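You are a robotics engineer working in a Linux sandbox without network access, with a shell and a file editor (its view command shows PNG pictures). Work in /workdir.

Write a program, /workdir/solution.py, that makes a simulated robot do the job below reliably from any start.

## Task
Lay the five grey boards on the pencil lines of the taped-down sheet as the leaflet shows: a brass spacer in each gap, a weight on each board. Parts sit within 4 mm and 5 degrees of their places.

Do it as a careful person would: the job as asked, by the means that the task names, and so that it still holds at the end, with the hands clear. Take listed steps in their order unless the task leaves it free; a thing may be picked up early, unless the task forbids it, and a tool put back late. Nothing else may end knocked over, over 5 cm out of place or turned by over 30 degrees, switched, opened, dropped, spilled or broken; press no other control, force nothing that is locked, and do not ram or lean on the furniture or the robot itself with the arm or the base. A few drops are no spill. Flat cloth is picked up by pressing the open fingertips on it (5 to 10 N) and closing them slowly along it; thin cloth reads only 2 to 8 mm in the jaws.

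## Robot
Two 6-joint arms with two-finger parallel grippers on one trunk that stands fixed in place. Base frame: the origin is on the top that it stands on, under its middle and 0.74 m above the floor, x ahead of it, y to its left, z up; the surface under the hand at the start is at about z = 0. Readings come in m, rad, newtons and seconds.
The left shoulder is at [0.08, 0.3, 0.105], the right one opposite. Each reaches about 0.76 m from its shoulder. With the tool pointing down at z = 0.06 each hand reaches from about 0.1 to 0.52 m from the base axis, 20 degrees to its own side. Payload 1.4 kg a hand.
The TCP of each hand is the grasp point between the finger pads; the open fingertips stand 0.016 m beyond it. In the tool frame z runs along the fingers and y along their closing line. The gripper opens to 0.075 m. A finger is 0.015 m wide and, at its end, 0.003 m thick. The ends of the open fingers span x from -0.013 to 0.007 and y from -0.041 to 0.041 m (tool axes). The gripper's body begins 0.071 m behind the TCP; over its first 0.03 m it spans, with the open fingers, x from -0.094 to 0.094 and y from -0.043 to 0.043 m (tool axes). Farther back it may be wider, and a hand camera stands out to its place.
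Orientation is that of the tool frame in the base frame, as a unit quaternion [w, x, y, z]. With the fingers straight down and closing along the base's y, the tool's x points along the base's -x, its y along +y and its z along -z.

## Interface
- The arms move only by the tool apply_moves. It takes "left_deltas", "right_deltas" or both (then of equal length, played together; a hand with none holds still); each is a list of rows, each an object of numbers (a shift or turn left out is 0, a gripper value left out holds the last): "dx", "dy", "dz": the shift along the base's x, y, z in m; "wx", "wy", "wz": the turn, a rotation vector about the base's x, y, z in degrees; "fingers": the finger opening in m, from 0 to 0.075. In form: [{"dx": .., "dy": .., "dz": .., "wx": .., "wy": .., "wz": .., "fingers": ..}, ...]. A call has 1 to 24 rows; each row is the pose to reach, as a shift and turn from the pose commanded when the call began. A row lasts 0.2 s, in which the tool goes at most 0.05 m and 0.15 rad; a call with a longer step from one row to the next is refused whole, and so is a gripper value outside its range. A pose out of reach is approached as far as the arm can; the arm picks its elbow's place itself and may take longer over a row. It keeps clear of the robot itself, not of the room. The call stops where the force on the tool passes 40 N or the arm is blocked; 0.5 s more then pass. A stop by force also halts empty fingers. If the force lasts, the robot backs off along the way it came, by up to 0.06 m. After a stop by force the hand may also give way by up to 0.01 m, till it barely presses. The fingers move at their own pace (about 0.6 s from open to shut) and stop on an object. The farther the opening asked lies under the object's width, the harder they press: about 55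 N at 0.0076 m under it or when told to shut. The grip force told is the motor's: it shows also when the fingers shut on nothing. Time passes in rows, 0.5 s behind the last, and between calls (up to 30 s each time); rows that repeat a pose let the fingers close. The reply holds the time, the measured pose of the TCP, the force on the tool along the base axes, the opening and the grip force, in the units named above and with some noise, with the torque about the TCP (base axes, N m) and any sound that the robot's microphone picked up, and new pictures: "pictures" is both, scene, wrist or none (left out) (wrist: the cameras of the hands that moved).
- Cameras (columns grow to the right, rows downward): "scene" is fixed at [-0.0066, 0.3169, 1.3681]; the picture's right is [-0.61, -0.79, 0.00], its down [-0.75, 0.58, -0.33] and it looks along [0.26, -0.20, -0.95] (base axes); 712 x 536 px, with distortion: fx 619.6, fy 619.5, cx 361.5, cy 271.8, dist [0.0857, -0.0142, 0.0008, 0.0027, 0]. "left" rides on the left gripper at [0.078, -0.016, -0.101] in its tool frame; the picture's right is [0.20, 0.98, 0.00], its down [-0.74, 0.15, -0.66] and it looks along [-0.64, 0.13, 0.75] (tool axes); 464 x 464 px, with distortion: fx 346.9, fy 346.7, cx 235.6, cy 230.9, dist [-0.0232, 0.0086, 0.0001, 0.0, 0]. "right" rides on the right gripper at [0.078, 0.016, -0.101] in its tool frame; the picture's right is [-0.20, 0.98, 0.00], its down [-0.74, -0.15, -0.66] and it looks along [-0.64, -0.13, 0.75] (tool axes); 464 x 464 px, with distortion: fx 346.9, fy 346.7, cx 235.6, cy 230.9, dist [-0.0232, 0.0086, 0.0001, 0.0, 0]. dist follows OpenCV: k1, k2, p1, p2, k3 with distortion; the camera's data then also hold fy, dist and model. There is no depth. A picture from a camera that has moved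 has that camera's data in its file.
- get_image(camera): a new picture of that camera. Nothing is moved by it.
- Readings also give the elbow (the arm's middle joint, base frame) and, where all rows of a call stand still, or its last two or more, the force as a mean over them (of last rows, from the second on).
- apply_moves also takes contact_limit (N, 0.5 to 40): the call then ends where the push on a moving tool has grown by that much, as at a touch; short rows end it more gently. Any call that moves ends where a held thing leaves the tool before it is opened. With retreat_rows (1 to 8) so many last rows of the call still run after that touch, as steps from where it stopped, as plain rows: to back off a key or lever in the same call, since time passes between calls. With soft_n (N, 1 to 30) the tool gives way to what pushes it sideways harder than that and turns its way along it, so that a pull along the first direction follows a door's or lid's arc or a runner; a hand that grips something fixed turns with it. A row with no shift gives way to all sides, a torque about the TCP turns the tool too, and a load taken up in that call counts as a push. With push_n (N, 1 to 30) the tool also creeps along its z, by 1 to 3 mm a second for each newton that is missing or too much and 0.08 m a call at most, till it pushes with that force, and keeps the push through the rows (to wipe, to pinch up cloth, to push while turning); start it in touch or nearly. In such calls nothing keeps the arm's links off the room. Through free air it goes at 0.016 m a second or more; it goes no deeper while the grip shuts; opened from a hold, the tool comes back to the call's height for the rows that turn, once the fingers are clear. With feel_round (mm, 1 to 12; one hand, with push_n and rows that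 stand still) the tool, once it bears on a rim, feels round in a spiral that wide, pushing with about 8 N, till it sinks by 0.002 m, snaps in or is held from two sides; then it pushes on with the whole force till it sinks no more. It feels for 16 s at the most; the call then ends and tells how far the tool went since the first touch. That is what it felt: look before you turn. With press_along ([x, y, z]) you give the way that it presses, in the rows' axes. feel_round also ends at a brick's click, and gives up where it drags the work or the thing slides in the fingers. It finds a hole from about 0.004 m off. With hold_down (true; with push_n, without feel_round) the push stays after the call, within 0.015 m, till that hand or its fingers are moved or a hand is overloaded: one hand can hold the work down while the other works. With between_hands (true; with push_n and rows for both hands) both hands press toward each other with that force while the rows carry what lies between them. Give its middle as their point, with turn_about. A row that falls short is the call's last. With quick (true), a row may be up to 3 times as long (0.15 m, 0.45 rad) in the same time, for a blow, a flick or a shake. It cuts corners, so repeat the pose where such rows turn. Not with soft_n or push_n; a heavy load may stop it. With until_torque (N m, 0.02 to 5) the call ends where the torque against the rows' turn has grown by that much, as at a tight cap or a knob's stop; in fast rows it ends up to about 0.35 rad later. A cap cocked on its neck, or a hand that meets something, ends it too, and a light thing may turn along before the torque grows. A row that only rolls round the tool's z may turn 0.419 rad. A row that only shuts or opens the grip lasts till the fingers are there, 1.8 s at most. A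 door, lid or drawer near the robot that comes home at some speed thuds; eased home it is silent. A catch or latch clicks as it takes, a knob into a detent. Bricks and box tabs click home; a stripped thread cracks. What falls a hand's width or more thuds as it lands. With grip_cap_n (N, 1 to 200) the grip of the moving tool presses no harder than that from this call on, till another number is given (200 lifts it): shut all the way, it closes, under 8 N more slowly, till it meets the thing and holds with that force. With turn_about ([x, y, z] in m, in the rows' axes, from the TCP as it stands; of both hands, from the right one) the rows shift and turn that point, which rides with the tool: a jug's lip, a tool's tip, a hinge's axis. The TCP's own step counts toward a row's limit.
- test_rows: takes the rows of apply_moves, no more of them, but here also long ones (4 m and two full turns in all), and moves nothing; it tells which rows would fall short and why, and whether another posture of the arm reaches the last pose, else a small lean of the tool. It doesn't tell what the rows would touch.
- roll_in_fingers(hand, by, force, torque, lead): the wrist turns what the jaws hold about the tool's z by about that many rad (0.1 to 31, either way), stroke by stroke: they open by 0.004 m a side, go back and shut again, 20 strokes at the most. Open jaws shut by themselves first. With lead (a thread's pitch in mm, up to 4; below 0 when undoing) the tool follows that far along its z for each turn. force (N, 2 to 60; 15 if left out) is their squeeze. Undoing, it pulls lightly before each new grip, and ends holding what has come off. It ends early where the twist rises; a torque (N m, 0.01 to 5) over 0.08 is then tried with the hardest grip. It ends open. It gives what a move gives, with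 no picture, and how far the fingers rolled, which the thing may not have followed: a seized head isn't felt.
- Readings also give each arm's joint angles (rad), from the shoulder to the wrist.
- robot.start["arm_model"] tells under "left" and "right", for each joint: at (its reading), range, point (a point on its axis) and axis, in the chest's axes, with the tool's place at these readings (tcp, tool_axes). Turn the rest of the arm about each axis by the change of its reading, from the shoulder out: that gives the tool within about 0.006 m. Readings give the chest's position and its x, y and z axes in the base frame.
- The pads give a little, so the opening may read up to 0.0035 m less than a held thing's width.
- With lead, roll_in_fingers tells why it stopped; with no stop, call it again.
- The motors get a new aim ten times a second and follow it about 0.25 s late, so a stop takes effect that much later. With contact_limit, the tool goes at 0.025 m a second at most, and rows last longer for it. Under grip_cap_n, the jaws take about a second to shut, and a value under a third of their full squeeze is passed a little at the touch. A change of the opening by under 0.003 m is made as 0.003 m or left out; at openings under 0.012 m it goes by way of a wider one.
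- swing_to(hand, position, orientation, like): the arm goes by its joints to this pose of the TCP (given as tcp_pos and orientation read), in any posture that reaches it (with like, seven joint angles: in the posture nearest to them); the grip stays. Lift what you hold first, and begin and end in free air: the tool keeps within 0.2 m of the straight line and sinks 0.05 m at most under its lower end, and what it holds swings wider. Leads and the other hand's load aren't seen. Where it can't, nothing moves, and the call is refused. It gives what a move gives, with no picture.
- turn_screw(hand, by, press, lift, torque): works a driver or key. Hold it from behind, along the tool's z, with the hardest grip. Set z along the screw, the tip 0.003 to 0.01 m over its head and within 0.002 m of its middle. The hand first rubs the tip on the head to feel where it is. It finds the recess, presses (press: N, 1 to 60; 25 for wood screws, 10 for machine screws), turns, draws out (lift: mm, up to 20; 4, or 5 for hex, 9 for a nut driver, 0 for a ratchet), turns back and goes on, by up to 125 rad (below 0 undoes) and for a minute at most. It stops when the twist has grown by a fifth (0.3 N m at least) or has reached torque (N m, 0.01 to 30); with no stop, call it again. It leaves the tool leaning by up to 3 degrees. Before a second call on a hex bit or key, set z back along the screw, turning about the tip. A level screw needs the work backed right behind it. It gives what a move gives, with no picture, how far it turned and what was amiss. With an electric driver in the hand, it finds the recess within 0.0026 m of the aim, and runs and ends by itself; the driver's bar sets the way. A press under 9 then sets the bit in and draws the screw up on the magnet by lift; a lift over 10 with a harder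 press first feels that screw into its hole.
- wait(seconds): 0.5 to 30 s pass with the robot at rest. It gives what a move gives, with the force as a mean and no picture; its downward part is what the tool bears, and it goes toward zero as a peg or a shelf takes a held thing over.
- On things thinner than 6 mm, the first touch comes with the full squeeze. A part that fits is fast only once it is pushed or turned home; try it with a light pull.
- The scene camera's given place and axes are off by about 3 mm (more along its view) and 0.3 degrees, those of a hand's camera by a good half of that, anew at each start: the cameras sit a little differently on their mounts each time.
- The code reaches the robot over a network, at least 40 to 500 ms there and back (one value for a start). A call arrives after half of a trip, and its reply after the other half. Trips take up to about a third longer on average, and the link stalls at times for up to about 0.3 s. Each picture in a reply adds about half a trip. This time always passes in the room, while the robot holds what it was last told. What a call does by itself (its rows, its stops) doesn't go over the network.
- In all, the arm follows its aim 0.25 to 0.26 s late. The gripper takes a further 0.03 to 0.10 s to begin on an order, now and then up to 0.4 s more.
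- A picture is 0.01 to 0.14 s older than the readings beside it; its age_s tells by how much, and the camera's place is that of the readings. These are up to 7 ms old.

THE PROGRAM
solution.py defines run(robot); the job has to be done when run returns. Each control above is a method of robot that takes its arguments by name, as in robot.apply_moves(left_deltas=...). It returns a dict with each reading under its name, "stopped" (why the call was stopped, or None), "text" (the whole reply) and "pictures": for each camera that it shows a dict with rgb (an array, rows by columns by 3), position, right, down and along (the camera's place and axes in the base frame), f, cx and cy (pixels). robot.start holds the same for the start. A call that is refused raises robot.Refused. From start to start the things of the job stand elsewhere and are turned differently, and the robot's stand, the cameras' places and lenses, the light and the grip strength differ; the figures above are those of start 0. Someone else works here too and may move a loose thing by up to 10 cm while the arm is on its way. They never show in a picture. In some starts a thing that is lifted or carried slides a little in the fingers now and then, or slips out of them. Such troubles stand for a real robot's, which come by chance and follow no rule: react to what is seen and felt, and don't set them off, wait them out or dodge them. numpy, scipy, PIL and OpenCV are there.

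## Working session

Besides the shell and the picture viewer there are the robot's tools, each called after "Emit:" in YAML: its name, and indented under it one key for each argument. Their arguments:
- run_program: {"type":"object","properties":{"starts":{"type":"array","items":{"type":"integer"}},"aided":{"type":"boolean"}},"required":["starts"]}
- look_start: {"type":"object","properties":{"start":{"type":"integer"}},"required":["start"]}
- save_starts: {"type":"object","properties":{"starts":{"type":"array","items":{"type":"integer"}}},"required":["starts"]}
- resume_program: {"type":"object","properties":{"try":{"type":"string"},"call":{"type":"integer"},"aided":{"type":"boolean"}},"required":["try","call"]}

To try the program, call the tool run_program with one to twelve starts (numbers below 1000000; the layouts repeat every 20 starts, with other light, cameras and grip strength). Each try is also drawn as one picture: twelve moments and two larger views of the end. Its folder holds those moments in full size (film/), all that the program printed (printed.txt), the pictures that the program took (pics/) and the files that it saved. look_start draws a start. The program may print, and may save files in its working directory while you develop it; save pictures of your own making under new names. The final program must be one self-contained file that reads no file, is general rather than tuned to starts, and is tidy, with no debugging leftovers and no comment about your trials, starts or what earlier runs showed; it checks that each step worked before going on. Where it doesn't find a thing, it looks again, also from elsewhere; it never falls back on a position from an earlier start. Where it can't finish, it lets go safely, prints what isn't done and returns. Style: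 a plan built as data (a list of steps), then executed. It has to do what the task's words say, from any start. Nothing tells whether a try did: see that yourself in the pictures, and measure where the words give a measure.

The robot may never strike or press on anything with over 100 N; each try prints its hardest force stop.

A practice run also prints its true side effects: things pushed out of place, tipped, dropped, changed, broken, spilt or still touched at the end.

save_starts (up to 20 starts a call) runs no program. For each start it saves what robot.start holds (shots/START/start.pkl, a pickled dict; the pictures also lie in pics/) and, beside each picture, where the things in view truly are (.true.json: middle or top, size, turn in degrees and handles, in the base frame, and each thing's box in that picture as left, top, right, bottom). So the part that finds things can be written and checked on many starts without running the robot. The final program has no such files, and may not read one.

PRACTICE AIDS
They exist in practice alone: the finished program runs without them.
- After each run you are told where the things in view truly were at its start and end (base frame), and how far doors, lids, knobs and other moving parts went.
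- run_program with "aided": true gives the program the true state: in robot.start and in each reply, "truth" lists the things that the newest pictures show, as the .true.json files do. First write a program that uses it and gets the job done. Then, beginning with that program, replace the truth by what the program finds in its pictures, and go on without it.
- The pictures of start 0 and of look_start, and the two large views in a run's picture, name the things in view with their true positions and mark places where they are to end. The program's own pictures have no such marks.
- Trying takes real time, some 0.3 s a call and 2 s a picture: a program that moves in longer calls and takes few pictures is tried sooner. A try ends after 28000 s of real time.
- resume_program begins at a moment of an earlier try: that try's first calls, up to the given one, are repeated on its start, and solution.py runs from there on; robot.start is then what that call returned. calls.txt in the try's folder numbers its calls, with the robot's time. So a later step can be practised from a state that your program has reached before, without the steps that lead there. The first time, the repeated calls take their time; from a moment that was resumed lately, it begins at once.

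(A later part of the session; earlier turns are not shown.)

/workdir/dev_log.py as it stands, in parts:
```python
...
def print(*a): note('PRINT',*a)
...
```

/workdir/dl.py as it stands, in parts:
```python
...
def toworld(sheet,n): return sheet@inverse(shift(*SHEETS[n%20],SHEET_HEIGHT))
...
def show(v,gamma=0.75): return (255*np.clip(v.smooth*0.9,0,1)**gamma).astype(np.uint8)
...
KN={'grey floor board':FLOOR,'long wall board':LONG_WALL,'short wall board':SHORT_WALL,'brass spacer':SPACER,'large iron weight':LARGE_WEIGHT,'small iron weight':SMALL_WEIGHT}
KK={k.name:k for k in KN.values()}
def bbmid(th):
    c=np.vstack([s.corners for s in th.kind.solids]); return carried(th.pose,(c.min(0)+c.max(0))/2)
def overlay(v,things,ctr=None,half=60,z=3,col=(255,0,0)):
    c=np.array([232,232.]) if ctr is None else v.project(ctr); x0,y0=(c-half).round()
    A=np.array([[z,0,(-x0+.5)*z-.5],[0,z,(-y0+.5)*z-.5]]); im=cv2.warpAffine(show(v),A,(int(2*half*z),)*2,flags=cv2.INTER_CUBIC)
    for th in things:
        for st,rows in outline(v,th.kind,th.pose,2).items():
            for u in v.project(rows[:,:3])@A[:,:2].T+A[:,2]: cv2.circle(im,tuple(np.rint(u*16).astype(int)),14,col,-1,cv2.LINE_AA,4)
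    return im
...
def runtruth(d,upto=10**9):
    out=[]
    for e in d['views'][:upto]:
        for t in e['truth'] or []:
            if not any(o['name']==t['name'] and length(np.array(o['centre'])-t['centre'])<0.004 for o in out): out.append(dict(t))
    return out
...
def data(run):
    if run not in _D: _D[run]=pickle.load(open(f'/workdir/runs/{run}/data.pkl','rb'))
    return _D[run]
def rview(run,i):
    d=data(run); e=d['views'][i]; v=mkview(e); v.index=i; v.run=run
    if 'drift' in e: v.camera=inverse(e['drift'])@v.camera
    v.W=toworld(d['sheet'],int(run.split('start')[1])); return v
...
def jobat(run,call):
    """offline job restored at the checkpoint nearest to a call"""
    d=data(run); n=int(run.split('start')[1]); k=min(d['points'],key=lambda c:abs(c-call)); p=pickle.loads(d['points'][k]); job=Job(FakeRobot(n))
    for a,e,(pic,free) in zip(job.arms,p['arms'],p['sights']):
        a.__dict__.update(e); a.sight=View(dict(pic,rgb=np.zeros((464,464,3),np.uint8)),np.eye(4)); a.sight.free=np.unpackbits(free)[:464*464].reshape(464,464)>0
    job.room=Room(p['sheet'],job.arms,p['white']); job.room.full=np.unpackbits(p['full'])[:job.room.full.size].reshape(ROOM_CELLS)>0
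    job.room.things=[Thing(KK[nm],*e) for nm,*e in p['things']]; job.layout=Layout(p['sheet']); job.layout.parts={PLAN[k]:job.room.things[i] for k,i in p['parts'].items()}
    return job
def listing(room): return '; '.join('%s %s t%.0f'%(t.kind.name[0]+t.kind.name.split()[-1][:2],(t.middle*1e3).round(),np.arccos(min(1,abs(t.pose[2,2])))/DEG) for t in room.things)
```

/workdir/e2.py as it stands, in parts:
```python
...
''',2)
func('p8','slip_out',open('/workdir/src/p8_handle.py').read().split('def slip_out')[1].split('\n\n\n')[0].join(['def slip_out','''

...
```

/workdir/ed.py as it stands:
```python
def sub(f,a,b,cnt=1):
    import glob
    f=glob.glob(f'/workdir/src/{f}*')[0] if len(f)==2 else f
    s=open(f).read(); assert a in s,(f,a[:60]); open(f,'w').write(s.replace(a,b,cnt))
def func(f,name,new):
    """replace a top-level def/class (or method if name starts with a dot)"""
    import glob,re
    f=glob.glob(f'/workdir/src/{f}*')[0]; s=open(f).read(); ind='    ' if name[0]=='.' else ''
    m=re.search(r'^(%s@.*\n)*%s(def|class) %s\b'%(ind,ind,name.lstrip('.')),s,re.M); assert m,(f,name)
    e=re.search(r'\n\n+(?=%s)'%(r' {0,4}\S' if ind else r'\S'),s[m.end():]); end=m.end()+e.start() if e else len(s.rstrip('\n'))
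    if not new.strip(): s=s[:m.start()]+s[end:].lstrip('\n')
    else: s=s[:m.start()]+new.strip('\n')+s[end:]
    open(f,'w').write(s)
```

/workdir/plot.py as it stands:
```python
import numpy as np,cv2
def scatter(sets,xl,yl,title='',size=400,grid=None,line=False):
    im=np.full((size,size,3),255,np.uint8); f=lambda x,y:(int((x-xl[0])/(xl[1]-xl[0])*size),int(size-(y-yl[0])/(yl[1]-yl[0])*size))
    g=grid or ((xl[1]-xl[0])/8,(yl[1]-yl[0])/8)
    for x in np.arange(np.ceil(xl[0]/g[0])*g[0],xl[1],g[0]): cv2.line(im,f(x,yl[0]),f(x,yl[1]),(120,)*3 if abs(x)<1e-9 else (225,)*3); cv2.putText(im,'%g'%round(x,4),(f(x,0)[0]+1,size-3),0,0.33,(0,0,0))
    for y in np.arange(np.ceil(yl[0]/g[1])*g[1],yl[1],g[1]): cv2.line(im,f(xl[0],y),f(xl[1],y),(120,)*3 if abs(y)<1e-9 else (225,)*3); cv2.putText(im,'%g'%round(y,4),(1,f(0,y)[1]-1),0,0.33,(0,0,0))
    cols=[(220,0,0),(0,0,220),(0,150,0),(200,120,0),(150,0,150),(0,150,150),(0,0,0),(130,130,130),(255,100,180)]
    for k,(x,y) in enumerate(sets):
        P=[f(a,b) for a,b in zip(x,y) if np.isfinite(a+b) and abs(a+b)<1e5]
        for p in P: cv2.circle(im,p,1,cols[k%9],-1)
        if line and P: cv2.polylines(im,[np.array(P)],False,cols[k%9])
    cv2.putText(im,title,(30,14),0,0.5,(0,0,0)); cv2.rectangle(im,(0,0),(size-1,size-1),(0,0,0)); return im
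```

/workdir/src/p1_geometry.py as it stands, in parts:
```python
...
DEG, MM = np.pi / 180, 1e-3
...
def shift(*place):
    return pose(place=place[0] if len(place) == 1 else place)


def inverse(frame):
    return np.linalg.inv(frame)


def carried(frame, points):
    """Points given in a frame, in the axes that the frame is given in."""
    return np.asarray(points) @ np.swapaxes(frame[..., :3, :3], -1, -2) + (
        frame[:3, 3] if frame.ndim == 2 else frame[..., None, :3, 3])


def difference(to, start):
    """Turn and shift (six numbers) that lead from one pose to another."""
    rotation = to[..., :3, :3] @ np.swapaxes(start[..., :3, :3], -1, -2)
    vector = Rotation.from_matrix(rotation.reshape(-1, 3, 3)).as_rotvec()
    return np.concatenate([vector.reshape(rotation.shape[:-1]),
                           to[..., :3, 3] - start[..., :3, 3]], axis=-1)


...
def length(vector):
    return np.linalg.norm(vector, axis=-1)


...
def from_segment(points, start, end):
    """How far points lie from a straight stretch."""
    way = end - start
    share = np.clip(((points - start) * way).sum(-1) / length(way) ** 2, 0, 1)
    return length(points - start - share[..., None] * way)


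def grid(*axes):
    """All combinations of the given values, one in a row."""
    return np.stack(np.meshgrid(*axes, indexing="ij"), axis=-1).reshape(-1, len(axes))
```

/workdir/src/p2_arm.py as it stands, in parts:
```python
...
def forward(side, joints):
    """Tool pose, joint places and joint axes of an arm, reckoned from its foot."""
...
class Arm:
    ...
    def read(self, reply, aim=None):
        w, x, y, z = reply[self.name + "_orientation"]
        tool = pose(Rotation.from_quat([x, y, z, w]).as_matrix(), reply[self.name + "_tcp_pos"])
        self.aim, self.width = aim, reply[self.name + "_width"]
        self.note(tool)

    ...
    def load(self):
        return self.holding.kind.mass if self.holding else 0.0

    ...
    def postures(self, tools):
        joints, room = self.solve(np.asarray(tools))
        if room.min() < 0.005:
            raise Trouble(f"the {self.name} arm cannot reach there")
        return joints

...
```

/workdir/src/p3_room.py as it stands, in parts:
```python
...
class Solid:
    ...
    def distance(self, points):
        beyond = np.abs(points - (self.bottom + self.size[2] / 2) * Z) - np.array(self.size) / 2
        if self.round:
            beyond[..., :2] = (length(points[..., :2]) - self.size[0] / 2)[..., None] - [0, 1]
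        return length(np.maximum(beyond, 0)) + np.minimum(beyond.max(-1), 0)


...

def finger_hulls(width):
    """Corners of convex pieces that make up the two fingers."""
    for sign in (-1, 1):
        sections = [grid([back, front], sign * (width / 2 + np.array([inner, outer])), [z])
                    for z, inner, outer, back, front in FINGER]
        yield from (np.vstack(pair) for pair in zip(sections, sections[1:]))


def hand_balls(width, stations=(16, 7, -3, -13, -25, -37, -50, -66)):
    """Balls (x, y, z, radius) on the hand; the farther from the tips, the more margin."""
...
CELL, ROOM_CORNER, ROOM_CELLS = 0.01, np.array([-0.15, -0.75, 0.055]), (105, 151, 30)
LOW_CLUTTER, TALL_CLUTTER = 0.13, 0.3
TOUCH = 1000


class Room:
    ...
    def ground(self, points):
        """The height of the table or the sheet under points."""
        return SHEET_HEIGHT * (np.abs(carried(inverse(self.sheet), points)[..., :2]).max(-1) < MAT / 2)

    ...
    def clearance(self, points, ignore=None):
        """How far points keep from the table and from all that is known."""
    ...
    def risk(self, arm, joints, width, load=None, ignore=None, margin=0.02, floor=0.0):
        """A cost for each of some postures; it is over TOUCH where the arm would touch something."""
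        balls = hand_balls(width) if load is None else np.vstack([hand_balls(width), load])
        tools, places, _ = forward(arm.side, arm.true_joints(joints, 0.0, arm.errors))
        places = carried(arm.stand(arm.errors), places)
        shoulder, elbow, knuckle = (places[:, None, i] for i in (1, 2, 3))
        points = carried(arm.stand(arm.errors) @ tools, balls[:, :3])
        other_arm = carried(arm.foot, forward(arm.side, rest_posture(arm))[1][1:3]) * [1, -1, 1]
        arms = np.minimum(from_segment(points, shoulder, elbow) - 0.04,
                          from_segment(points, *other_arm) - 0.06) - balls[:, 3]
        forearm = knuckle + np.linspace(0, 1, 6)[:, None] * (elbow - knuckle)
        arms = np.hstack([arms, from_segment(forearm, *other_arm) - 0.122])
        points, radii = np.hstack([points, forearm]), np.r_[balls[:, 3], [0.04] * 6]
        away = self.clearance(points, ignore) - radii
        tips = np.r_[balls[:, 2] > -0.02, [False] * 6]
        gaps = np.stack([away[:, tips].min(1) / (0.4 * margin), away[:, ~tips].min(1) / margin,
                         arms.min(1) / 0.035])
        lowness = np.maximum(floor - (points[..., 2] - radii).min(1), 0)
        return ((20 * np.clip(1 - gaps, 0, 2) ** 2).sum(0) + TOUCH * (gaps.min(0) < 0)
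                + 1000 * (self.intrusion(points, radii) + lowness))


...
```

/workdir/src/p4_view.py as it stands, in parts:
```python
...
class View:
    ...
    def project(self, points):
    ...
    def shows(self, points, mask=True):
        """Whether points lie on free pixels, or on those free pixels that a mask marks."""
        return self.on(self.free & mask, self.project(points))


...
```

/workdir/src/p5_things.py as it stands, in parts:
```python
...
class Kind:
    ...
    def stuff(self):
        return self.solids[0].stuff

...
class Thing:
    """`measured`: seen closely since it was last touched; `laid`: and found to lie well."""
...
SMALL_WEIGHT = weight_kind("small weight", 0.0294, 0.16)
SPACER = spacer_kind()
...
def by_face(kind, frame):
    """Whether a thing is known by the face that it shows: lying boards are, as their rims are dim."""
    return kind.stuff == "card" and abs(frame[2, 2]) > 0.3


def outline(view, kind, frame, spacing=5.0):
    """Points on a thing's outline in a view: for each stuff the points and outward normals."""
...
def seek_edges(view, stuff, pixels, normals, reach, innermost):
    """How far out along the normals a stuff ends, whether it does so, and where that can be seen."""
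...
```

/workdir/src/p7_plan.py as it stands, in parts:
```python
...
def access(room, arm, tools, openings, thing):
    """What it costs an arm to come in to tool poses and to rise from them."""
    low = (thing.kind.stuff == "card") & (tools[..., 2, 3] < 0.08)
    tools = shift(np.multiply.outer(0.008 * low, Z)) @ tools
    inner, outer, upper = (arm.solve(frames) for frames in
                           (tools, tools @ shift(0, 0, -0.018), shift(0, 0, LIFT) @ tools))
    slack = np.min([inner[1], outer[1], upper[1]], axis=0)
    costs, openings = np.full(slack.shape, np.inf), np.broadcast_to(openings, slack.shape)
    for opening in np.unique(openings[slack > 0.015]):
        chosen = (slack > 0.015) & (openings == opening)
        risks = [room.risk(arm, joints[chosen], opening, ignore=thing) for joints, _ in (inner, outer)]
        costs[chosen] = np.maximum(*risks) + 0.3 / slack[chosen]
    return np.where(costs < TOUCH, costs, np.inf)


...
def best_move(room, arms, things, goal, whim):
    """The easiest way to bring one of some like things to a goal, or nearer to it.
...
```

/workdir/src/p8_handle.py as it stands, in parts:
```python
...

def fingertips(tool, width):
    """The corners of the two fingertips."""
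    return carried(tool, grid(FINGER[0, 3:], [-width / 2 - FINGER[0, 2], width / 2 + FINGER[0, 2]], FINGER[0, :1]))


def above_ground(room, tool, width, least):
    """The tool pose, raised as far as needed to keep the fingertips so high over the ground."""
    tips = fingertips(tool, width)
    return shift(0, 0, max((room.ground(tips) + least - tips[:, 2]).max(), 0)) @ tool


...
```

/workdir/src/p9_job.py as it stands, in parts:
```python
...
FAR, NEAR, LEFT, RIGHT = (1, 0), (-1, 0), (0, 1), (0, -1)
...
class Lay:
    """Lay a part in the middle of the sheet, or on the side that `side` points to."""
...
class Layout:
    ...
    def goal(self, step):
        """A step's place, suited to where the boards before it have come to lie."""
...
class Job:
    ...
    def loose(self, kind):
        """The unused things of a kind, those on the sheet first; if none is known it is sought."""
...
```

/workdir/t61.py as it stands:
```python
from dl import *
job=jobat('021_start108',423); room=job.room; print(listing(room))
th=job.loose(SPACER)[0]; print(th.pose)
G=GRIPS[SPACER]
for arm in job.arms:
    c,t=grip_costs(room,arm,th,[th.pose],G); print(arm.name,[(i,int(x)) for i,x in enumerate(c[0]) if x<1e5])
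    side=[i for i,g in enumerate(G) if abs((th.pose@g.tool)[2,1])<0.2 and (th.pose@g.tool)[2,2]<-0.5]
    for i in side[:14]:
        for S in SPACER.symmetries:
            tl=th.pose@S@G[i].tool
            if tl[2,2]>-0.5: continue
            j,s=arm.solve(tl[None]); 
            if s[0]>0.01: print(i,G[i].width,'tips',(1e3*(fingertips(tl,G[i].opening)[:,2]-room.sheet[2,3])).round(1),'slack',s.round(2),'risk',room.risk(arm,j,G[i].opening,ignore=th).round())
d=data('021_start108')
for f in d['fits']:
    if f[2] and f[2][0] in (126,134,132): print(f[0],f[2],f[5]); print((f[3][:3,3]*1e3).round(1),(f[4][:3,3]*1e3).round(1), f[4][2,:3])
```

```bash
cd /workdir && cp -r src old/src_0103d && python3 - <<'E'
from ed import *
sub('p3','''        arms = np.minimum(from_segment(points, shoulder, elbow) - 0.04,
                          from_segment(points, *other_arm) - 0.06) - balls[:, 3]
        forearm = knuckle + np.linspace(0, 1, 6)[:, None] * (elbow - knuckle)
        arms = np.hstack([arms, from_segment(forearm, *other_arm) - 0.122])
        points, radii = np.hstack([points, forearm]), np.r_[balls[:, 3], [0.04] * 6]
''','''        arms = np.minimum(from_segment(points, shoulder, elbow) - 0.028,
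                          from_segment(points, *other_arm) - 0.05) - balls[:, 3]
        forearm = knuckle + np.linspace(0, 1, 6)[:, None] * (elbow - knuckle)
        arms = np.hstack([arms, from_segment(np.hstack([forearm, wrist]), *other_arm) - 0.115])
        points, radii = np.hstack([points, forearm]), np.r_[balls[:, 3], [0.04] * 6]
''')
sub('p3','shoulder, elbow, knuckle = (places[:, None, i] for i in (1, 2, 3))','shoulder, elbow, knuckle, wrist = (places[:, None, i] for i in (1, 2, 3, 4))')
sub('p3','arms.min(1) / 0.035])','arms.min(1) / 0.05])')
sub('p3','((20 * np.clip(1 - gaps, 0, 2) ** 2).sum(0) + TOUCH','([20, 20, 40] @ np.clip(1 - gaps, 0, 2) ** 2 + TOUCH')
sub('p7','''    low = (thing.kind.stuff == "card") & (tools[..., 2, 3] < 0.08)
    tools = shift(np.multiply.outer(0.008 * low, Z)) @ tools
''','''    tips = fingertips(tools, 0.05)
    lifts = np.clip((room.ground(tips) + 0.003 - tips[..., 2]).max(-1), 0, 0.006)
    if thing.kind.stuff == "card":
        lifts = 0.008 * (tools[..., 2, 3] < 0.08)
    tools = shift(np.multiply.outer(lifts, Z)) @ tools
''')
f=open('src/p8_handle.py').read()
a=f.index('def fingertips'); b=f.index('def above_ground'); blk=f[a:b]
open('src/p8_handle.py','w').write(f[:a]+f[b:])
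sub('p3','def finger_hulls',blk+'def finger_hulls')
E
python3 t61.py | head -9 | tail -4; cat > t66.py <<'E'
from dl import *
job=jobat('021_start108',423); m=best_move(job.room,job.arms,job.loose(SPACER),job.layout.goal(Lay(SPACER,NEAR)),np.zeros); print(m.cost,m.arm.name,m.final)
job=jobat('021_start109',798); m=best_move(job.room,job.arms,job.loose(SMALL_WEIGHT),job.layout.goal(Lay(SMALL_WEIGHT,NEAR)),np.zeros); print(m.cost,m.arm.name,m.final,np.degrees(m.arm.postures(m.tool)))
E
python3 t66.py; grep -n "met something" runs/021_start117/events.txt; grep -B4 -m1 "met something" runs/021_start117/events.txt
```

```text
left [(69, 15)]
69 0.026 tips [-1.1  1.2 -0.9  1.4] slack [0.25] risk [1026.]
right [(66, 32), (67, 15), (68, 14), (69, 14), (70, 15), (71, 18)]
66 0.026 tips [-1.1  1.2  9.  11.3] slack [0.48] risk [1048.]
36.86866676017996 right False
38.2662682258209 right True [-34.88  19.3  125.94  80.61  88.76   0.47]
104:  385    852 PRINT lay spacer (near): the left fingers met something
109:  410    931 PRINT lay spacer (near): the left fingers met something
114:  437   1017 PRINT lay spacer (near): the left fingers met something
  372    799   => fault 0.41 [1.5 -0.6 0.9] [0.4 -1.2 -0.1]
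  372    799 ADVANCE spacer (near)
  372    799 MOVE spacer [498.1 -33.2 5.4] left cost 28 tilt 40 w 0.026 relay
  379    836   fit locate spacer [113, 114] 0.93 [-1.1 0.4 1.0] [0.2 -0.7 0.2]
  385    852 PRINT lay spacer (near): the left fingers met something
```

```bash
cd /workdir && cat > t67.py <<'E'
from dl import *
run='021_start117'; d=data(run); job=jobat(run,372); room=job.room; print(listing(room)); W=toworld(room.sheet,117)
for e in d['ease']:
    if 380<=e[-1]<=386 or 405<=e[-1]<=411:
        print(e[-1],e[0],'goal',(e[5][:3,3]*1e3).round(1),'got',(e[6][:3,3]*1e3).round(1),'rot',(difference(e[6],e[5])[:3]/DEG).round(1),'q',np.degrees(e[8]).round(),'aim-q',np.degrees(e[9]-e[8]).round(1))
        last=e
e=[e for e in d['ease'] if e[-1]==385][0]; T=e[6]; print(T[:3,:3].round(2))
balls=hand_balls(0.048); P=carried(T,balls[:,:3]); h=P[:,2]-room.ground(P)-balls[:,3]
for i in np.argsort(h)[:6]: print((balls[i]*1e3).round(),(P[i]*1e3).round(),round(h[i]*1e3))
th=min(job.loose(SPACER),key=lambda t:length(t.middle-T[:3,3])); c=room.clearance(P,th)-balls[:,3]; i=c.argmin(); print('clear',c[i]*1e3,balls[i]*1e3,P[i]*1e3)
print('own',[ (1e3*s.distance(carried(inverse(th.pose),P)).min()).round(1) for s in SPACER.solids])
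pl=carried(job.arms[0].foot,forward(1,e[8])[1]); print((pl*1e3).round())
for t in runtruth(d,115):
    if length(np.array(t['centre'])[:2]-[.42,-.07])<.2: print(t['name'],t['centre'],t['size'],t['yaw'])
E
python3 t67.py; sed -n '380,387p' runs/021_start117/calls.txt | cut -c1-200; ls runs/021_start117/film | head -30
```

```text
swe [302. -92.  13.] t0; swe [ 43. 117.  11.] t0; swe [ 270. -253.   13.] t1; swe [580. -57.  12.] t0; lwe [278. 208.  27.] t0; ssp [347. 209.  17.] t2; ssp [278. 267.  19.] t2; ssp [277. 151.  19.] t1; ssp [498. -33.   5.] t0; lwa [278. 121.  13.] t0; swa [375. 208.  13.] t0; lwa [278. 297.  13.] t0; swa [180. 209.  13.] t1; fbo [278. 209.  13.] t0
381 left goal [483.5 -39.7  36.3] got [482.9 -42.3  40.9] rot [-0.4 -0.3 -0.4] q [  55.   54.   60.   56.  128. -101.] aim-q [-0.1  0.5  0.1  0.   0.1  0.2]
382 left goal [483.5 -39.7  36.3] got [484.4 -40.8  41.2] rot [-0.2 -0.5 -0.1] q [  54.   54.   60.   56.  129. -101.] aim-q [-0.   0.5  0.5 -0.2 -0.3  0.1]
383 left goal [483.5 -39.7  36.3] got [484.6 -38.8  40.9] rot [-0.2 -0.6  0.3] q [  54.   54.   60.   56.  129. -101.] aim-q [ 0.   0.8  0.4 -0.2 -0.6 -0.1]
384 left goal [483.5 -39.7  36.3] got [483.7 -39.7  40.7] rot [-0.4 -0.3 -0. ] q [  54.   54.   60.   56.  128. -101.] aim-q [-0.   1.3  0.2 -0.1 -0.4  0. ]
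385 left goal [491.6 -35.5  25.6] got [485.9 -40.4  39.3] rot [-0.3 -0.  -0.8] q [  54.   54.   61.   55.  128. -102.] aim-q [-0.7  2.5  0.8 -1.8 -0.2 -0. ]
406 left goal [483.4 -40.   36.7] got [483.5 -41.7  40.6] rot [-0.7 -0.7 -0.3] q [  54.   54.   60.   55.  128. -101.] aim-q [-0.1  1.  -0.9  1.2 -0.1  0.2]
407 left goal [483.4 -40.   36.7] got [483.9 -39.6  41. ] rot [-0.   0.1  0. ] q [  54.   54.   59.   57.  128. -101.] aim-q [ 0.   0.8  0.1 -0.1  0.   0.2]
408 left goal [483.4 -40.   36.7] got [484.2 -41.   41. ] rot [ 0.  -0.2  0.1] q [  54.   55.   58.   58.  128. -101.] aim-q [-0.   0.6  1.  -0.8 -0.2  0. ]
409 left goal [483.4 -40.   36.7] got [483.6 -41.4  40.6] rot [-0.3 -0.8 -0.2] q [  54.   54.   60.   56.  129. -101.] aim-q [-0.1  1.2  0.1  0.2 -0.6  0.1]
410 left goal [491.4 -35.9  26. ] got [487.1 -41.1  38.2] rot [-0.7 -0.1 -0.7] q [  54.   54.   60.   55.  128. -102.] aim-q [-0.6  2.3  0.7 -1.1 -0.1  0.1]
[[ 0.68  0.45  0.58]
 [ 0.35 -0.89  0.28]
 [ 0.65  0.01 -0.76]]
[ -8. -27.  16.   0.] [478. -14.  22.] 22
[ -8. -24.  16.   0.] [479. -17.  22.] 22
[-8. 24. 16.  0.] [501. -60.  22.] 22
[-8. 27. 16.  0.] [502. -63.  22.] 22
[-13. -29.   7.   0.] [468. -17.  25.] 25
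[-13. -24.   7.   0.] [470. -21.  25.] 25
clear 21.963601052339484 [ -7.5 -27.2  16.    0. ] [477.83 -14.15  21.96]
own [np.float64(10.8), np.float64(18.1), np.float64(21.4)]
[[  72.  284.  105.]
 [  72.  284.  105.]
 [ 197.  111.  261.]
 [ 342.  -89.  214.]
 [ 350. -100.  142.]
 [ 350. -100.  142.]]
grey floor board [0.415, -0.15, 0.061] [0.11, 0.13, 0.002] 0.0
brass spacer [0.493, -0.032, 0.012] [0.022, 0.07, 0.023] -153.0
brass spacer [0.338, -0.023, 0.012] [0.022, 0.07, 0.023] -113.0
brass spacer [0.348, -0.157, 0.012] [0.022, 0.07, 0.023] 91.0
large iron weight [0.497, -0.23, 0.022] [0.052, 0.052, 0.044] -23.0
small iron weight [0.574, -0.056, 0.022] [0.03, 0.03, 0.044] -178.0
small iron weight [0.297, -0.088, 0.022] [0.03, 0.03, 0.044] 91.0
380 839.1 s apply_moves
381 841.8 s apply_moves
382 844.2 s apply_moves
383 846.7 s apply_moves
384 849.2 s apply_moves
385 851.9 s apply_moves
386 852.7 s apply_moves
387 854.0 s apply_moves
00_0s.png
01_36s.png
02_80s.png
03_145s.png
04_214s.png
05_343s.png
06_473s.png
07_652s.png
08_866s.png
09_1097s.png
10_1287s.png
11_1465s.png
```

```bash
cd /workdir && cat >> t67.py <<'E'
ims=[]
for i in range(20,40):
    v=rview(run,i)
    if v.name!='scene' and v.shows(np.array([.41,-.14,.02])) and len(ims)<2:
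        im=show(v).copy()
        body=carried(T,grid([-.094],[-.043,.043],[-.071,-.101]))
        for u in v.project(body): cv2.circle(im,tuple(u.astype(int)),3,(255,0,0),-1)
        for u in v.project(body*[1,1,0]+[0,0,.025]): cv2.circle(im,tuple(u.astype(int)),2,(0,255,0),-1)
        ims.append(im)
print((body*1e3).round())
f=cv2.imread(f'runs/{run}/film/08_866s.png')[...,::-1]; f=cv2.resize(f,(int(f.shape[1]*464/f.shape[0]),464))
cv2.imwrite('v/a.png',np.hstack(ims+[f])[...,::-1])
E
python3 t67.py | tail -4
```

```text
[[ 361.  -55.   32.]
 [ 344.  -63.   55.]
 [ 400. -132.   33.]
 [ 383. -140.   56.]]
```

View /workdir/v/a.png

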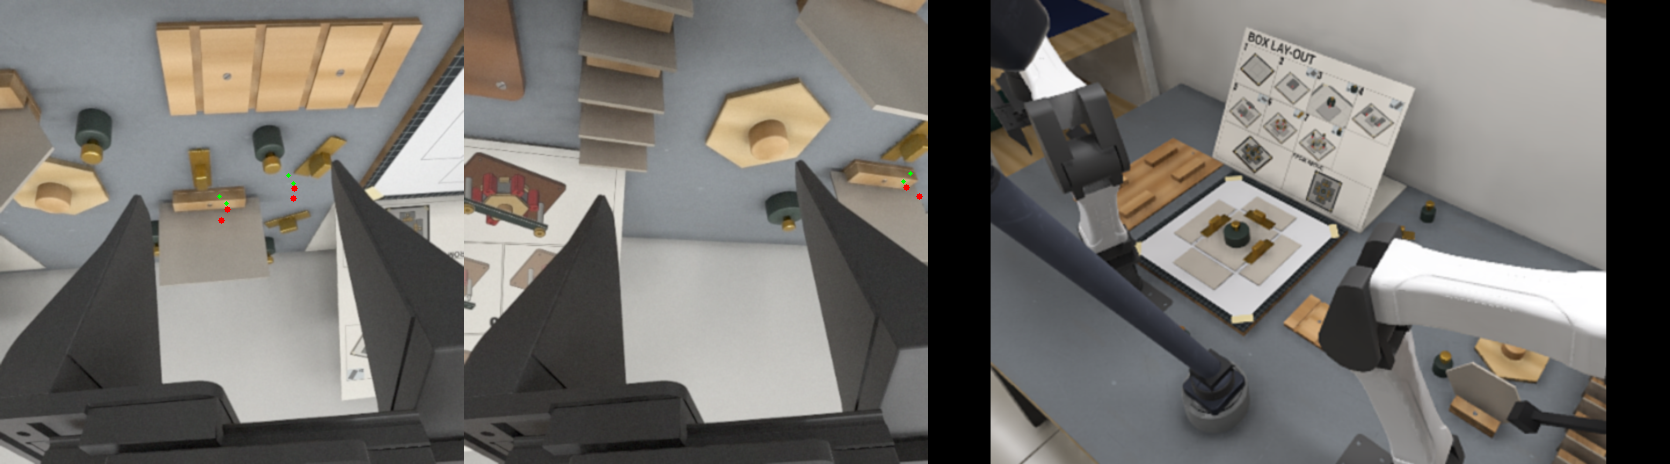

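```bash
cd /workdir && python3 - <<'E'
from ed import *
sub('p3','''        lowness = np.maximum(floor - (points[..., 2] - radii).min(1), 0)
''','''        over_fixtures = np.r_[balls[:, 2] < -0.045, [True] * 6] & (self.ground(points) == 0)
        lowness = np.maximum(np.maximum(floor, FIXTURES * over_fixtures) + radii - points[..., 2], 0).max(1)
''')
sub('p3','LOW_CLUTTER, TALL_CLUTTER = 0.13, 0.3\n','LOW_CLUTTER, TALL_CLUTTER = 0.13, 0.3\nFIXTURES = 0.04  # holders and racks up to this high may stand anywhere on the table\n')
E
sed -n 140,338p src/p5_things.py; sed -n 1,150p src/p4_view.py
```

```text
        best, found = crest.argmax(1), found & crest.any(1)
    else:
        best = change.argmax(1)
    best = np.clip(best, 1, len(offsets) - 2)
    before, top, after = (change[rows, best + k] for k in (-1, 0, 1))
    fine = np.clip(0.5 * (after - before) / (2 * top - before - after + 1e-9), -1, 1)
    return offsets[best] + 0.5 * fine, found, seen


def outline_misses(view, kind, frame, reach, pivot):
    """For a thing's outline in a view: slopes, misses in pixels, found and seen."""
    parts = []
    for stuff, rows in outline(view, kind, frame).items():
        points, normals = rows[:, :3], rows[:, 3:]
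        edges = seek_edges(view, stuff, view.project(points), normals, reach, by_face(kind, frame))
        parts.append((view.slopes(points, normals, pivot), *edges))
    return [np.concatenate(column) for column in zip(*parts)]


def trusted(misses, found, reach):
    """Weights for misses that were sought so many pixels far; large ones count little."""
    scale = max(0.4 * reach, 0.8)
    return found / (1 + (misses / scale) ** 2) ** 2 / scale ** 2 / 2


def fit(thing, views, spread, reach=0.012, pivot=None):
    """Where a thing's outline fits views best, and the share of it that they bear out.

    It is sought up to `reach` away, and each view may be shifted by about its doubt.
    """
    start = shift(thing.pose[:3, 3] if pivot is None else pivot)
    body = inverse(start) @ thing.pose

    def misses_in(frame, radius, offsets):
        for view, offset in zip(views, np.reshape(offsets, (-1, 3))):
            pixels, moved = max(view.pixels_for(radius, frame[:3, 3]), 2.0), shift(offset) @ frame
            yield pixels, *outline_misses(view, thing.kind, moved @ body, round(pixels), moved[:3, 3])

    def measure(frame, radius, *offsets):
        parts = []
        for own, result in zip(np.eye(len(views)), misses_in(frame, radius, offsets)):
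            pixels, slopes, misses, found, _ = result
            parts.append((np.hstack([slopes, np.kron(own, slopes[:, 3:])]), misses,
                          trusted(misses, found, pixels)))
        return [np.concatenate(column) for column in zip(*parts)]

    radii = [reach * share for share in (1, 1, 0.7, 0.5, 0.3, 0.2, 0.1)] + [0, 0]
    doubts = np.repeat([view.doubt for view in views], 3)
    frame, offsets = refine(start, measure, np.r_[spread, doubts], radii)
    borne, in_sight = 0, 0.1
    for view, (_, _, misses, found, seen) in zip(views, misses_in(frame, 0, offsets)):
        scale = 0.9 + view.pixels_for(0.5 * MM, frame[:3, 3])
        borne += (found * seen * np.exp(-(misses / scale) ** 2 / 2)).mean()
        in_sight += seen.mean()
    return frame @ body, borne / in_sight


def rest_spread(kind, height=0.004):
    """How far a thing that was roughly found may be turned and shifted."""
    tilt = 0.3 if kind is SPACER else 0.03
    return np.array([tilt, tilt, 0.3, 0.02, 0.02, height])


def unblocked(room, views, thing):
    """The views without what covers a thing, or would merge with it from behind."""
    def hinders(view, other):
        if other.flat or thing.flat:
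            return not other.flat
        nearer = length(other.middle - view.place) < length(thing.middle - view.place)
        return nearer or other.kind.stuff == thing.kind.stuff

    others = [other for other in room.things if other is not thing]
    return [view.past([other for other in others if hinders(view, other)]) for view in views]


def best_views(room, views, thing, count=3):
    """The nearest views that show most of a thing."""
    core = carried(thing.pose, thing.kind.core)
    views = unblocked(room, [view for view in views if view.shows(core).mean() > 0.4], thing)
    worth = np.array([view.shows(core).mean() / length(view.place - thing.middle) for view in views])
    return [views[i] for i in np.argsort(-worth)[:count] if views[i].shows(core).mean() > 0.4]


def covered(views, kind, points):
    """The share of some points on which a view shows a kind's stuff, summed over views."""
    return sum(view.shows(points, view.stuff[kind.stuff]).mean(-1) for view in views)


def likest(family, frame, views):
    """The thing of a family that fits best about a pose, and how well; in doubt a wall is short."""
    fits = [(*fit(Thing(kind, frame), views, rest_spread(kind)), kind) for kind in family]
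    frame, borne, kind = max(fits, key=lambda entry: entry[1] - 0.05 * (entry[2] is LONG_WALL))
    return Thing(kind, frame), borne


def identify(room, family, spot, views):
    """The thing of a family that best explains the views near a spot, and how well it does."""
    span = 0.012 if family[0].stuff != "card" else 0.036
    base = spot * [1, 1, 0] + room.ground(spot) * Z
    shifts = pose(place=base + grid(*[np.linspace(-span, span, 7)] * 2, [0]))
    yaws = pose(about(Z, np.arange(0, 360, 15) * DEG))
    tries = []
    for kind in family:
        rests = kind.rests[1:] if kind.stuff == "card" and base[2] else kind.rests
        for rank, rest in enumerate(rests):
            turns = yaws[:1 if kind.solids[0].round else 12] if rest[2, 2] > 0.999 else yaws
            frames = shifts[:, None] @ turns @ rest
            shares = covered(views, kind, carried(frames, kind.core))
            shares -= length(frames[..., :2, 3] - spot[:2])
            if kind.stuff == "card":
                shares -= 0.7 * covered(views, kind, carried(frames, 1.5 * kind.core))
            for column in np.argsort(-shares.max(0))[:2]:
                guess = Thing(kind, frames[shares[:, column].argmax(), column])
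                frame, borne = fit(guess, views, rest_spread(kind))
                tries.append((frame, borne - 0.03 * (rank > 0)))
    return likest(family, max(tries, key=lambda entry: entry[1])[0], views)


def detect(room, family, views, spots):
    """Add to the room the things of a family that views show near some spots."""
    kind = family[0]
    xs, ys = (np.arange(column.min() - 0.04, column.max() + 0.04, 0.004) for column in spots.T[:2])
    points = grid(xs, ys, [0]).reshape(len(xs), len(ys), 3)
    wanted = KDTree(spots).query(points)[0] < 0.045
    points[..., 2] = room.ground(points) + carried(kind.rests[0], kind.core.mean(0))[2]
    votes, voters = np.zeros(points.shape[:2]), np.full(points.shape[:2], 3.0)
    for view in views:
        view = view.past([thing for thing in room.things
                          if thing.kind.stuff == kind.stuff or not thing.flat])
        pixels = view.project(points)
        say = view.on(view.free, pixels) / length(points - view.place) ** 2
        votes += say * view.on(view.stuff[kind.stuff], pixels)
        voters += say
    votes = wanted * ndimage.gaussian_filter(votes / voters, 3 if kind.stuff == "card" else 1.2)
    for _ in range(16):
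        peak = np.unravel_index(votes.argmax(), votes.shape)
        if votes[peak] < 0.3:
            break
        spot = points[peak]
        votes[length(points - spot) < (0.045 if kind.stuff == "card" else 0.022)] = 0
        near = [view for view in views if view.shows(spot, view.stuff[kind.stuff])]
        near = best_views(room, near, Thing(kind, shift(spot * [1, 1, 0]) @ kind.rests[0]))
        if not near:
            continue
        thing, borne = identify(room, family, spot, near)
        on_table = carried(inverse(room.sheet), thing.middle)[1] < TABLE_LEFT
        sure = borne > (0.6 if kind.stuff == "card" else 0.52)
        if sure and on_table and not any(overlap(thing, other) for other in room.things):
            room.things.append(thing)
            for solid in thing.kind.solids:
                votes[solid.distance(carried(inverse(thing.pose), points)) < 0.012] = 0


def overlap(thing, other):
    """Whether two things are too much in one place to be both there."""
    core = carried(inverse(other.pose) @ thing.pose, thing.kind.core)
    away = np.min([solid.distance(core) for solid in other.kind.solids], axis=0)
    return (away < (0.008 if thing.kind.stuff == other.kind.stuff else 0)).mean() > 0.3


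def take_stock(room, views, spots):
    """Bring the room's things up to date with views of the region round some spots.

    A laid part that seems to have moved is only marked, to be measured closely.
    """
    for thing in list(room.things):
        near = best_views(room, views, thing)
        if not near or length(spots - thing.middle * [1, 1, 0]).min() > 0.04:
            continue
        frame, borne = fit(thing, near, rest_spread(thing.kind, 0.002) / 2, 0.008)
        if thing.laid:
            corners = thing.kind.solids[0].corners * (not thing.kind.solids[0].round)
            moved = length((carried(frame, corners) - carried(thing.pose, corners))[:, :2]).max()
            thing.laid = thing.measured = borne > 0.45 and moved < 1.8 * MM
        elif borne < 0.5 or thing.kind in WALLS and likest(WALLS, frame, near)[0].kind is not thing.kind:
            room.things.remove(thing)
        else:
            thing.pose, thing.measured = frame, False
    for family in 2 * FAMILIES:  # what is found at first explains what hides the rest
        detect(room, family, views, spots)
    for thing in room.things:
        local = carried(inverse(thing.pose), room.unseen)
        room.clear_away(thing.kind.solids[0].distance(local) < 0.035)
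    for view in views:
        carve(room, view)


def carve(room, view):
    """Mark as free the space through which a view shows the table or something low on it."""
    parts = ndimage.binary_dilation(view.stuff["wood"] | view.stuff["brass"] | view.stuff["iron"], iterations=3)
    hulls = [carried(room.sheet, rectangle(MAT, MAT))]
    hulls += [hull for thing in room.things for hull in thing.hulls() if hull[:, 2].max() < 0.06]
    low = view.stuff["table"] | parts | view.shadow(hulls, 4)
    low = (cv2.medianBlur(low.astype(np.uint8), 3) > 0) & view.free
    cells = room.unseen
    inside = view.on(ndimage.distance_transform_edt(low), view.project(cells))
    room.clear_away(inside > view.pixels_for(0.005 + view.doubt, cells))


# ---------------------------------------------------------------- pictures

def sample(image, pixels):
    """Values of an image at fractional pixel positions (column, row)."""
    where = [pixels[..., 1], pixels[..., 0]]
    if image.ndim == 3:
        return np.stack([sample(image[..., i], pixels) for i in range(image.shape[2])], -1)
    return ndimage.map_coordinates(image, where, order=1, mode="nearest", output=np.float32)


def materials(rgb):
    """Which pixels show which material, judged by their colour against the paper's."""
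    red, green, blue = np.moveaxis(np.log(cv2.GaussianBlur(rgb, (0, 0), 1.1) + 0.02), 2, 0)
    warm, tint = red - blue, green - (red + blue) / 2
    brass = tint > np.maximum(0.125, 0.035 + 0.15 * warm)
    iron = (tint > 0.06) & (warm < 0.15) & (green < -0.8)
    return {"brass": brass & ~iron, "iron": iron,
            "card": (warm > 0.095) & (warm < 0.27) & (np.abs(tint - 0.015) < 0.03),
            "wood": (warm > 0.35) & ~brass,
            "table": (warm < -0.025) & (tint < 0.035) & (green > -1.15)}


class View:
    """A picture with the true pose of its camera, which may be off by about `doubt`.

    `free` marks the pixels that are not blocked, at first by the hulls of the hand.
    """

    def __init__(self, picture, camera, white=None, hand=(), doubt=2 * MM):
        self.picture, self.camera, self.doubt = picture, camera, doubt
        rgb = picture["rgb"].astype(np.float32) / np.float32(255 if white is None else white)
        self.smooth, self.stuff = cv2.GaussianBlur(rgb, (0, 0), 0.6), materials(rgb)
        self.shade = np.log(cv2.GaussianBlur(rgb.mean(2), (0, 0), 0.7) + 0.02)
        self.glare = picture["rgb"][..., :2].min(2) > 248
        self.free = np.pad(~self.shadow(hand, 4)[2:-2, 2:-2], 2)

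    def but(self, **changes):
        view = copy.copy(self)
        view.__dict__.update(changes)
        return view

    def past(self, things):
        """The view without what these things cover."""
        hulls = [hull for thing in things for hull in thing.hulls()]
        return self.but(free=self.free & ~self.shadow(hulls, 3))

    @property
    def place(self):
        return self.camera[:3, 3]

    def pixels_for(self, size, point):
        return size * self.picture["f"] / length(point - self.place)

    def local(self, points):
        return (points - self.place) @ self.camera[:3, :3]

    def project(self, points):
        local, lens = self.local(points), self.picture
        x, y = np.moveaxis(np.clip(local[..., :2] / np.maximum(local[..., 2:], 1e-4), -2, 2), -1, 0)
        k1, k2, p1, p2, k3 = lens["dist"]
        r2 = np.minimum(x * x + y * y, 1.5)
        scale = 1 + r2 * (k1 + r2 * (k2 + r2 * k3))
        return np.stack([
            (x * scale + 2 * p1 * x * y + p2 * (r2 + 2 * x * x)) * lens["f"] + lens["cx"],
            (y * scale + 2 * p2 * x * y + p1 * (r2 + 2 * y * y)) * lens["fy"] + lens["cy"]], -1)

    def slopes(self, points, normals, pivot):
        """How far points move along picture directions as their thing turns and shifts."""
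        local = self.local(points)
        inward = -(normals * local[:, :2]).sum(1) / local[:, 2]
        pull = np.c_[normals, inward] * self.picture["f"] / local[:, 2:] @ self.camera[:3, :3].T
        return np.hstack([np.cross(points - pivot, pull), pull])

    def shadow(self, hulls, grow=0):
        """The pixels that convex hulls cover."""
        mask = np.zeros(self.shade.shape, np.uint8)
        for hull in hulls:
            if self.local(hull)[:, 2].max() > 0:
                outline = cv2.convexHull(self.project(hull).astype(np.float32))
                cv2.fillConvexPoly(mask, np.rint(outline * 16).astype(np.int32), 1, shift=4)
        kernel = cv2.getStructuringElement(cv2.MORPH_ELLIPSE, (2 * abs(grow) + 1,) * 2)
        return (cv2.dilate if grow > 0 else cv2.erode)(mask, kernel) > 0

    def on(self, mask, pixels):
        """A mask's values at pixel positions; outside the picture, those of its rim."""
        column, row = np.moveaxis(np.rint(pixels).astype(int), -1, 0)
        return mask[np.clip(row, 0, mask.shape[0] - 1), np.clip(column, 0, mask.shape[1] - 1)]

    def shows(self, points, mask=True):
        """Whether points lie on free pixels, or on those free pixels that a mask marks."""
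        return self.on(self.free & mask, self.project(points))


def hand_view(arm):
    picture = arm.robot.get_image(camera=arm.name)["pictures"][arm.name]
    arm.note(camera_pose(picture) @ inverse(arm.nominal_mount))
    tool, reach = arm.tool, arm.side * (arm.width / 2 + np.array([-0.034, 0.03]))
    hulls = [*finger_hulls(arm.width), grid([-0.02, 0.008], reach, [-0.074, -0.063]),
             grid([-0.094, 0.004], [-0.048, 0.048], [-0.1, -0.071])]
    return View(picture, tool @ arm.mount(), arm.white, [carried(tool, hull) for hull in hulls])


def arm_hulls(arm):
    """Rough hulls round the links and the hand of an arm."""
    places = np.vstack([0 * X, forward(arm.side, arm.joints)[1][1:5]]) + arm.foot[:3, 3]
    ball = 0.042 * unit(grid(*[(-1, 0, 1)] * 3))
    hand = carried(arm.tool, HAND_BALLS[:, :3])[:, None] + 0.5 * ball
    return [*(np.vstack([a + ball, b + ball]) for a, b in zip(places, places[1:])),
            np.vstack(hand), *(carried(arm.tool, hull) for hull in finger_hulls(arm.width))]


def scene_view(arms, white=None):
    picture = arms[0].robot.get_image(camera="scene")["pictures"]["scene"]
    hulls = [hull for arm in arms for hull in arm_hulls(arm)]
    return View(picture, camera_pose(picture), white, hulls, 5 * MM)


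def paper_white(view, sheet):
    points = carried(sheet, grid(*[np.linspace(-0.12, 0.12, 25)] * 2, [0]))
    shown = view.shows(points)
    colours = sample(view.picture["rgb"], view.project(points[shown] if shown.any() else points))
    return np.median(colours[colours.sum(1) >= np.percentile(colours.sum(1), 60)], axis=0)


def refine(start, measure, spread, reaches):
    """Fit a pose to picture measurements, which are sought less and less far from it.

    `spread` tells how far the pose may well be turned and shifted, and goes on for any further
    unknowns. `measure(pose, reach, *further)` gives slopes, misses and weights.
    """
    change, hold = np.zeros(len(spread)), 1 / np.asarray(spread) ** 2
    for reach in reaches:
        slopes, misses, weights = measure(nudged(start, change[:6]), reach, *change[6:])
        change += np.linalg.solve(slopes.T * weights @ slopes + np.diag(hold),
                                  slopes.T * weights @ misses - hold * change)
    return nudged(start, change[:6]), change[6:]


def edge_points(corners, spacing):
    """Points along the sides of a polygon, and the direction of their side."""
    points, ways = [], []
    for a, b in zip(corners, np.roll(corners, -1, axis=0)):
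        count = max(int(length(b - a) / spacing), 2)
        points.append(a + np.linspace(0.05, 0.95, count)[:, None] * (b - a))
        ways.append(np.tile(unit(b - a), (count, 1)))
    return np.vstack(points), np.vstack(ways)


def rectangle(x, y, z=0.0):
    return np.array([[-x, -y, 2 * z], [x, -y, 2 * z], [x, y, 2 * z], [-x, y, 2 * z]]) / 2
```

```bash
cd /workdir && cat > t68.py <<'E'
from dl import *
import os
runs=[r for r in sorted(os.listdir('runs')) if r[:3] in sys.argv[1:] and os.path.exists(f'runs/{r}/data.pkl')]
S={}; low=[]; E={}
for run in runs:
    d=pickle.load(open(f'runs/{run}/data.pkl','rb')); W=toworld(d['sheet'],int(run.split('start')[1]))
    for tag,name,vs,p0,p1,b in d['fits'] or []:
        if tag!='locate': continue
        tr=d['views'][vs[-1]]['truth'] or []; th=Thing(KK[name],p1); m=carried(inverse(W),bbmid(th))
        c=[t for t in tr if KN.get(t['name']) is th.kind and length(np.array(t['centre'])-m)<0.01]
        on=np.abs(carried(inverse(d['sheet']),bbmid(th))[:2]).max()<.16
        S.setdefault((name,on,bool(c)),[]).append(b)
        if c:
            t=min(c,key=lambda t:length(np.array(t['centre'])-m)); E.setdefault((name,on),[]).append((m-t['centre'])*1e3)
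            if b<0.64: low.append((round(b,2),name,run,vs))
for k in sorted(S): print(k,len(S[k]),np.percentile(S[k],[0,5,25,50,95]).round(2))
for k in sorted(E): e=np.array(E[k]); print(k,'mean',e.mean(0).round(1),'sd',e.std(0).round(1),'max xy',length(e[:,:2]).max().round(1))
for l in sorted(low)[:24]: print(l)
E
python3 t68.py 019 021
```

```text
('floor board', np.False_, True) 15 [0.75 0.76 0.83 0.88 0.94]
('floor board', np.True_, False) 13 [0.72 0.73 0.81 0.86 0.9 ]
('floor board', np.True_, True) 69 [0.57 0.69 0.8  0.84 0.92]
('large weight', np.False_, False) 1 [0.65 0.65 0.65 0.65 0.65]
('large weight', np.False_, True) 13 [0.78 0.79 0.83 0.89 0.9 ]
('large weight', np.True_, True) 15 [0.72 0.72 0.75 0.78 0.86]
('long wall', np.False_, True) 28 [0.82 0.86 0.89 0.92 0.94]
('long wall', np.True_, True) 64 [0.58 0.66 0.72 0.79 0.9 ]
('short wall', np.False_, False) 1 [0.01 0.01 0.01 0.01 0.01]
('short wall', np.False_, True) 27 [0.91 0.93 0.94 0.94 0.95]
('short wall', np.True_, True) 79 [0.69 0.73 0.79 0.84 0.9 ]
('small weight', np.False_, True) 45 [0.42 0.63 0.83 0.87 0.92]
('small weight', np.True_, True) 57 [0.5  0.53 0.66 0.75 0.84]
('spacer', np.False_, False) 1 [0.02 0.02 0.02 0.02 0.02]
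('spacer', np.False_, True) 68 [0.35 0.62 0.75 0.87 0.93]
('spacer', np.True_, True) 119 [0.61 0.69 0.84 0.88 0.92]
('floor board', np.False_) mean [-0.   0.2  0.2] sd [0.4 0.7 0.4] max xy 1.6
('floor board', np.True_) mean [0.1 0.1 0.2] sd [0.4 0.3 0.2] max xy 0.9
('large weight', np.False_) mean [ 0.8  0.  -0.5] sd [0.6 1.  0.6] max xy 2.1
('large weight', np.True_) mean [ 0.1  0.2 -0.1] sd [0.4 0.3 0.1] max xy 0.8
('long wall', np.False_) mean [0.2 0.1 0.4] sd [0.6 0.8 0.5] max xy 1.8
('long wall', np.True_) mean [ 0.3 -0.1  0.2] sd [0.6 0.5 0.3] max xy 1.7
('short wall', np.False_) mean [0.2 0.4 0.7] sd [0.6 0.6 0.3] max xy 1.9
('short wall', np.True_) mean [0.4 0.2 0.2] sd [0.6 0.7 0.3] max xy 2.7
('small weight', np.False_) mean [ 0.5 -0.3 -0.3] sd [0.9 1.  0.9] max xy 3.1
('small weight', np.True_) mean [ 0.3  0.3 -0. ] sd [0.5 0.5 0.3] max xy 1.6
('spacer', np.False_) mean [ 0.1 -0.5  0.3] sd [1.1 1.1 1.1] max xy 5.8
('spacer', np.True_) mean [ 0.  -0.2 -0. ] sd [0.9 0.9 1. ] max xy 5.2
(np.float64(0.35), 'spacer', '019_start116', [108, 109])
(np.float64(0.42), 'small weight', '021_start117', [160, 161])
(np.float64(0.48), 'spacer', '019_start116', [119, 120])
(np.float64(0.5), 'small weight', '021_start117', [181, 182])
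(np.float64(0.5), 'small weight', '021_start117', [196, 197])
(np.float64(0.52), 'small weight', '019_start105', [207, 208])
(np.float64(0.53), 'small weight', '021_start102', [182, 183])
(np.float64(0.55), 'small weight', '019_start105', [203, 204])
(np.float64(0.56), 'small weight', '019_start104', [148, 149])
(np.float64(0.56), 'small weight', '021_start117', [194, 195])
(np.float64(0.57), 'floor board', '021_start102', [139, 140])
(np.float64(0.57), 'small weight', '019_start118', [177, 178])
(np.float64(0.58), 'long wall', '019_start118', [75, 76])
(np.float64(0.58), 'small weight', '019_start104', [152, 153])
(np.float64(0.58), 'small weight', '019_start106', [502, 503])
(np.float64(0.59), 'long wall', '021_start102', [78, 79])
(np.float64(0.6), 'small weight', '019_start106', [506, 507])
(np.float64(0.61), 'floor board', '021_start102', [52, 53])
(np.float64(0.61), 'small weight', '019_start105', [195, 196])
(np.float64(0.61), 'small weight', '019_start105', [197, 198])
(np.float64(0.61), 'small weight', '021_start109', [233, 234])
(np.float64(0.61), 'spacer', '019_start113', [132, 133])
(np.float64(0.61), 'spacer', '021_start108', [126, 127])
(np.float64(0.61), 'spacer', '021_start108', [134, 135])
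```

```bash
cd /workdir && cat > t69.py <<'E'
from dl import *
def panels(run,vs,half=45,z=2.5):
    d=data(run); f=[f for f in d['fits'] if f[2]==vs][0]; th=Thing(KK[f[1]],f[4]); out=[]
    for i in vs:
        v=rview(run,i); im=overlay(v,[],th.middle,half,z); c=v.project(th.middle); x0,y0=(c-half).round(); A=np.array([[z,0,(-x0+.5)*z-.5],[0,z,(-y0+.5)*z-.5]])
        m=np.zeros((464,464,3),np.uint8); m[v.stuff['iron']]=(0,160,0); m[v.stuff['brass']]=(220,200,0); m[v.stuff['card']]=(120,120,120); m[~v.free]//=3; m[~v.free,2]+=60
        m=cv2.warpAffine(m,A,im.shape[:2],flags=cv2.INTER_NEAREST)
        for st,rows in outline(v,th.kind,th.pose).items():
            px=v.project(rows[:,:3]); mi,fo,se=seek_edges(v,st,px,rows[:,3:],2,by_face(th.kind,th.pose))
            for u,a,b,s in zip(px@A[:,:2].T+A[:,2],mi,fo,se): cv2.circle(m,tuple(np.rint(u).astype(int)),2,(0,0,255) if not s else (255,0,0) if not b else (255,255,255) if abs(a)<1.5 else (255,0,255),-1)
        out+= [im,m]
    return np.vstack(out)
if __name__=='__main__':
    cv2.imwrite('v/a.png',np.hstack([panels(r,v) for r,v in [('021_start117',[160,161]),('021_start117',[181,182]),('021_start117',[196,197]),('019_start105',[207,208]),('021_start102',[182,183]),('019_start104',[148,149]),('019_start118',[177,178])]])[...,::-1])
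E
python3 t69.py
```

```text
(no output)
```

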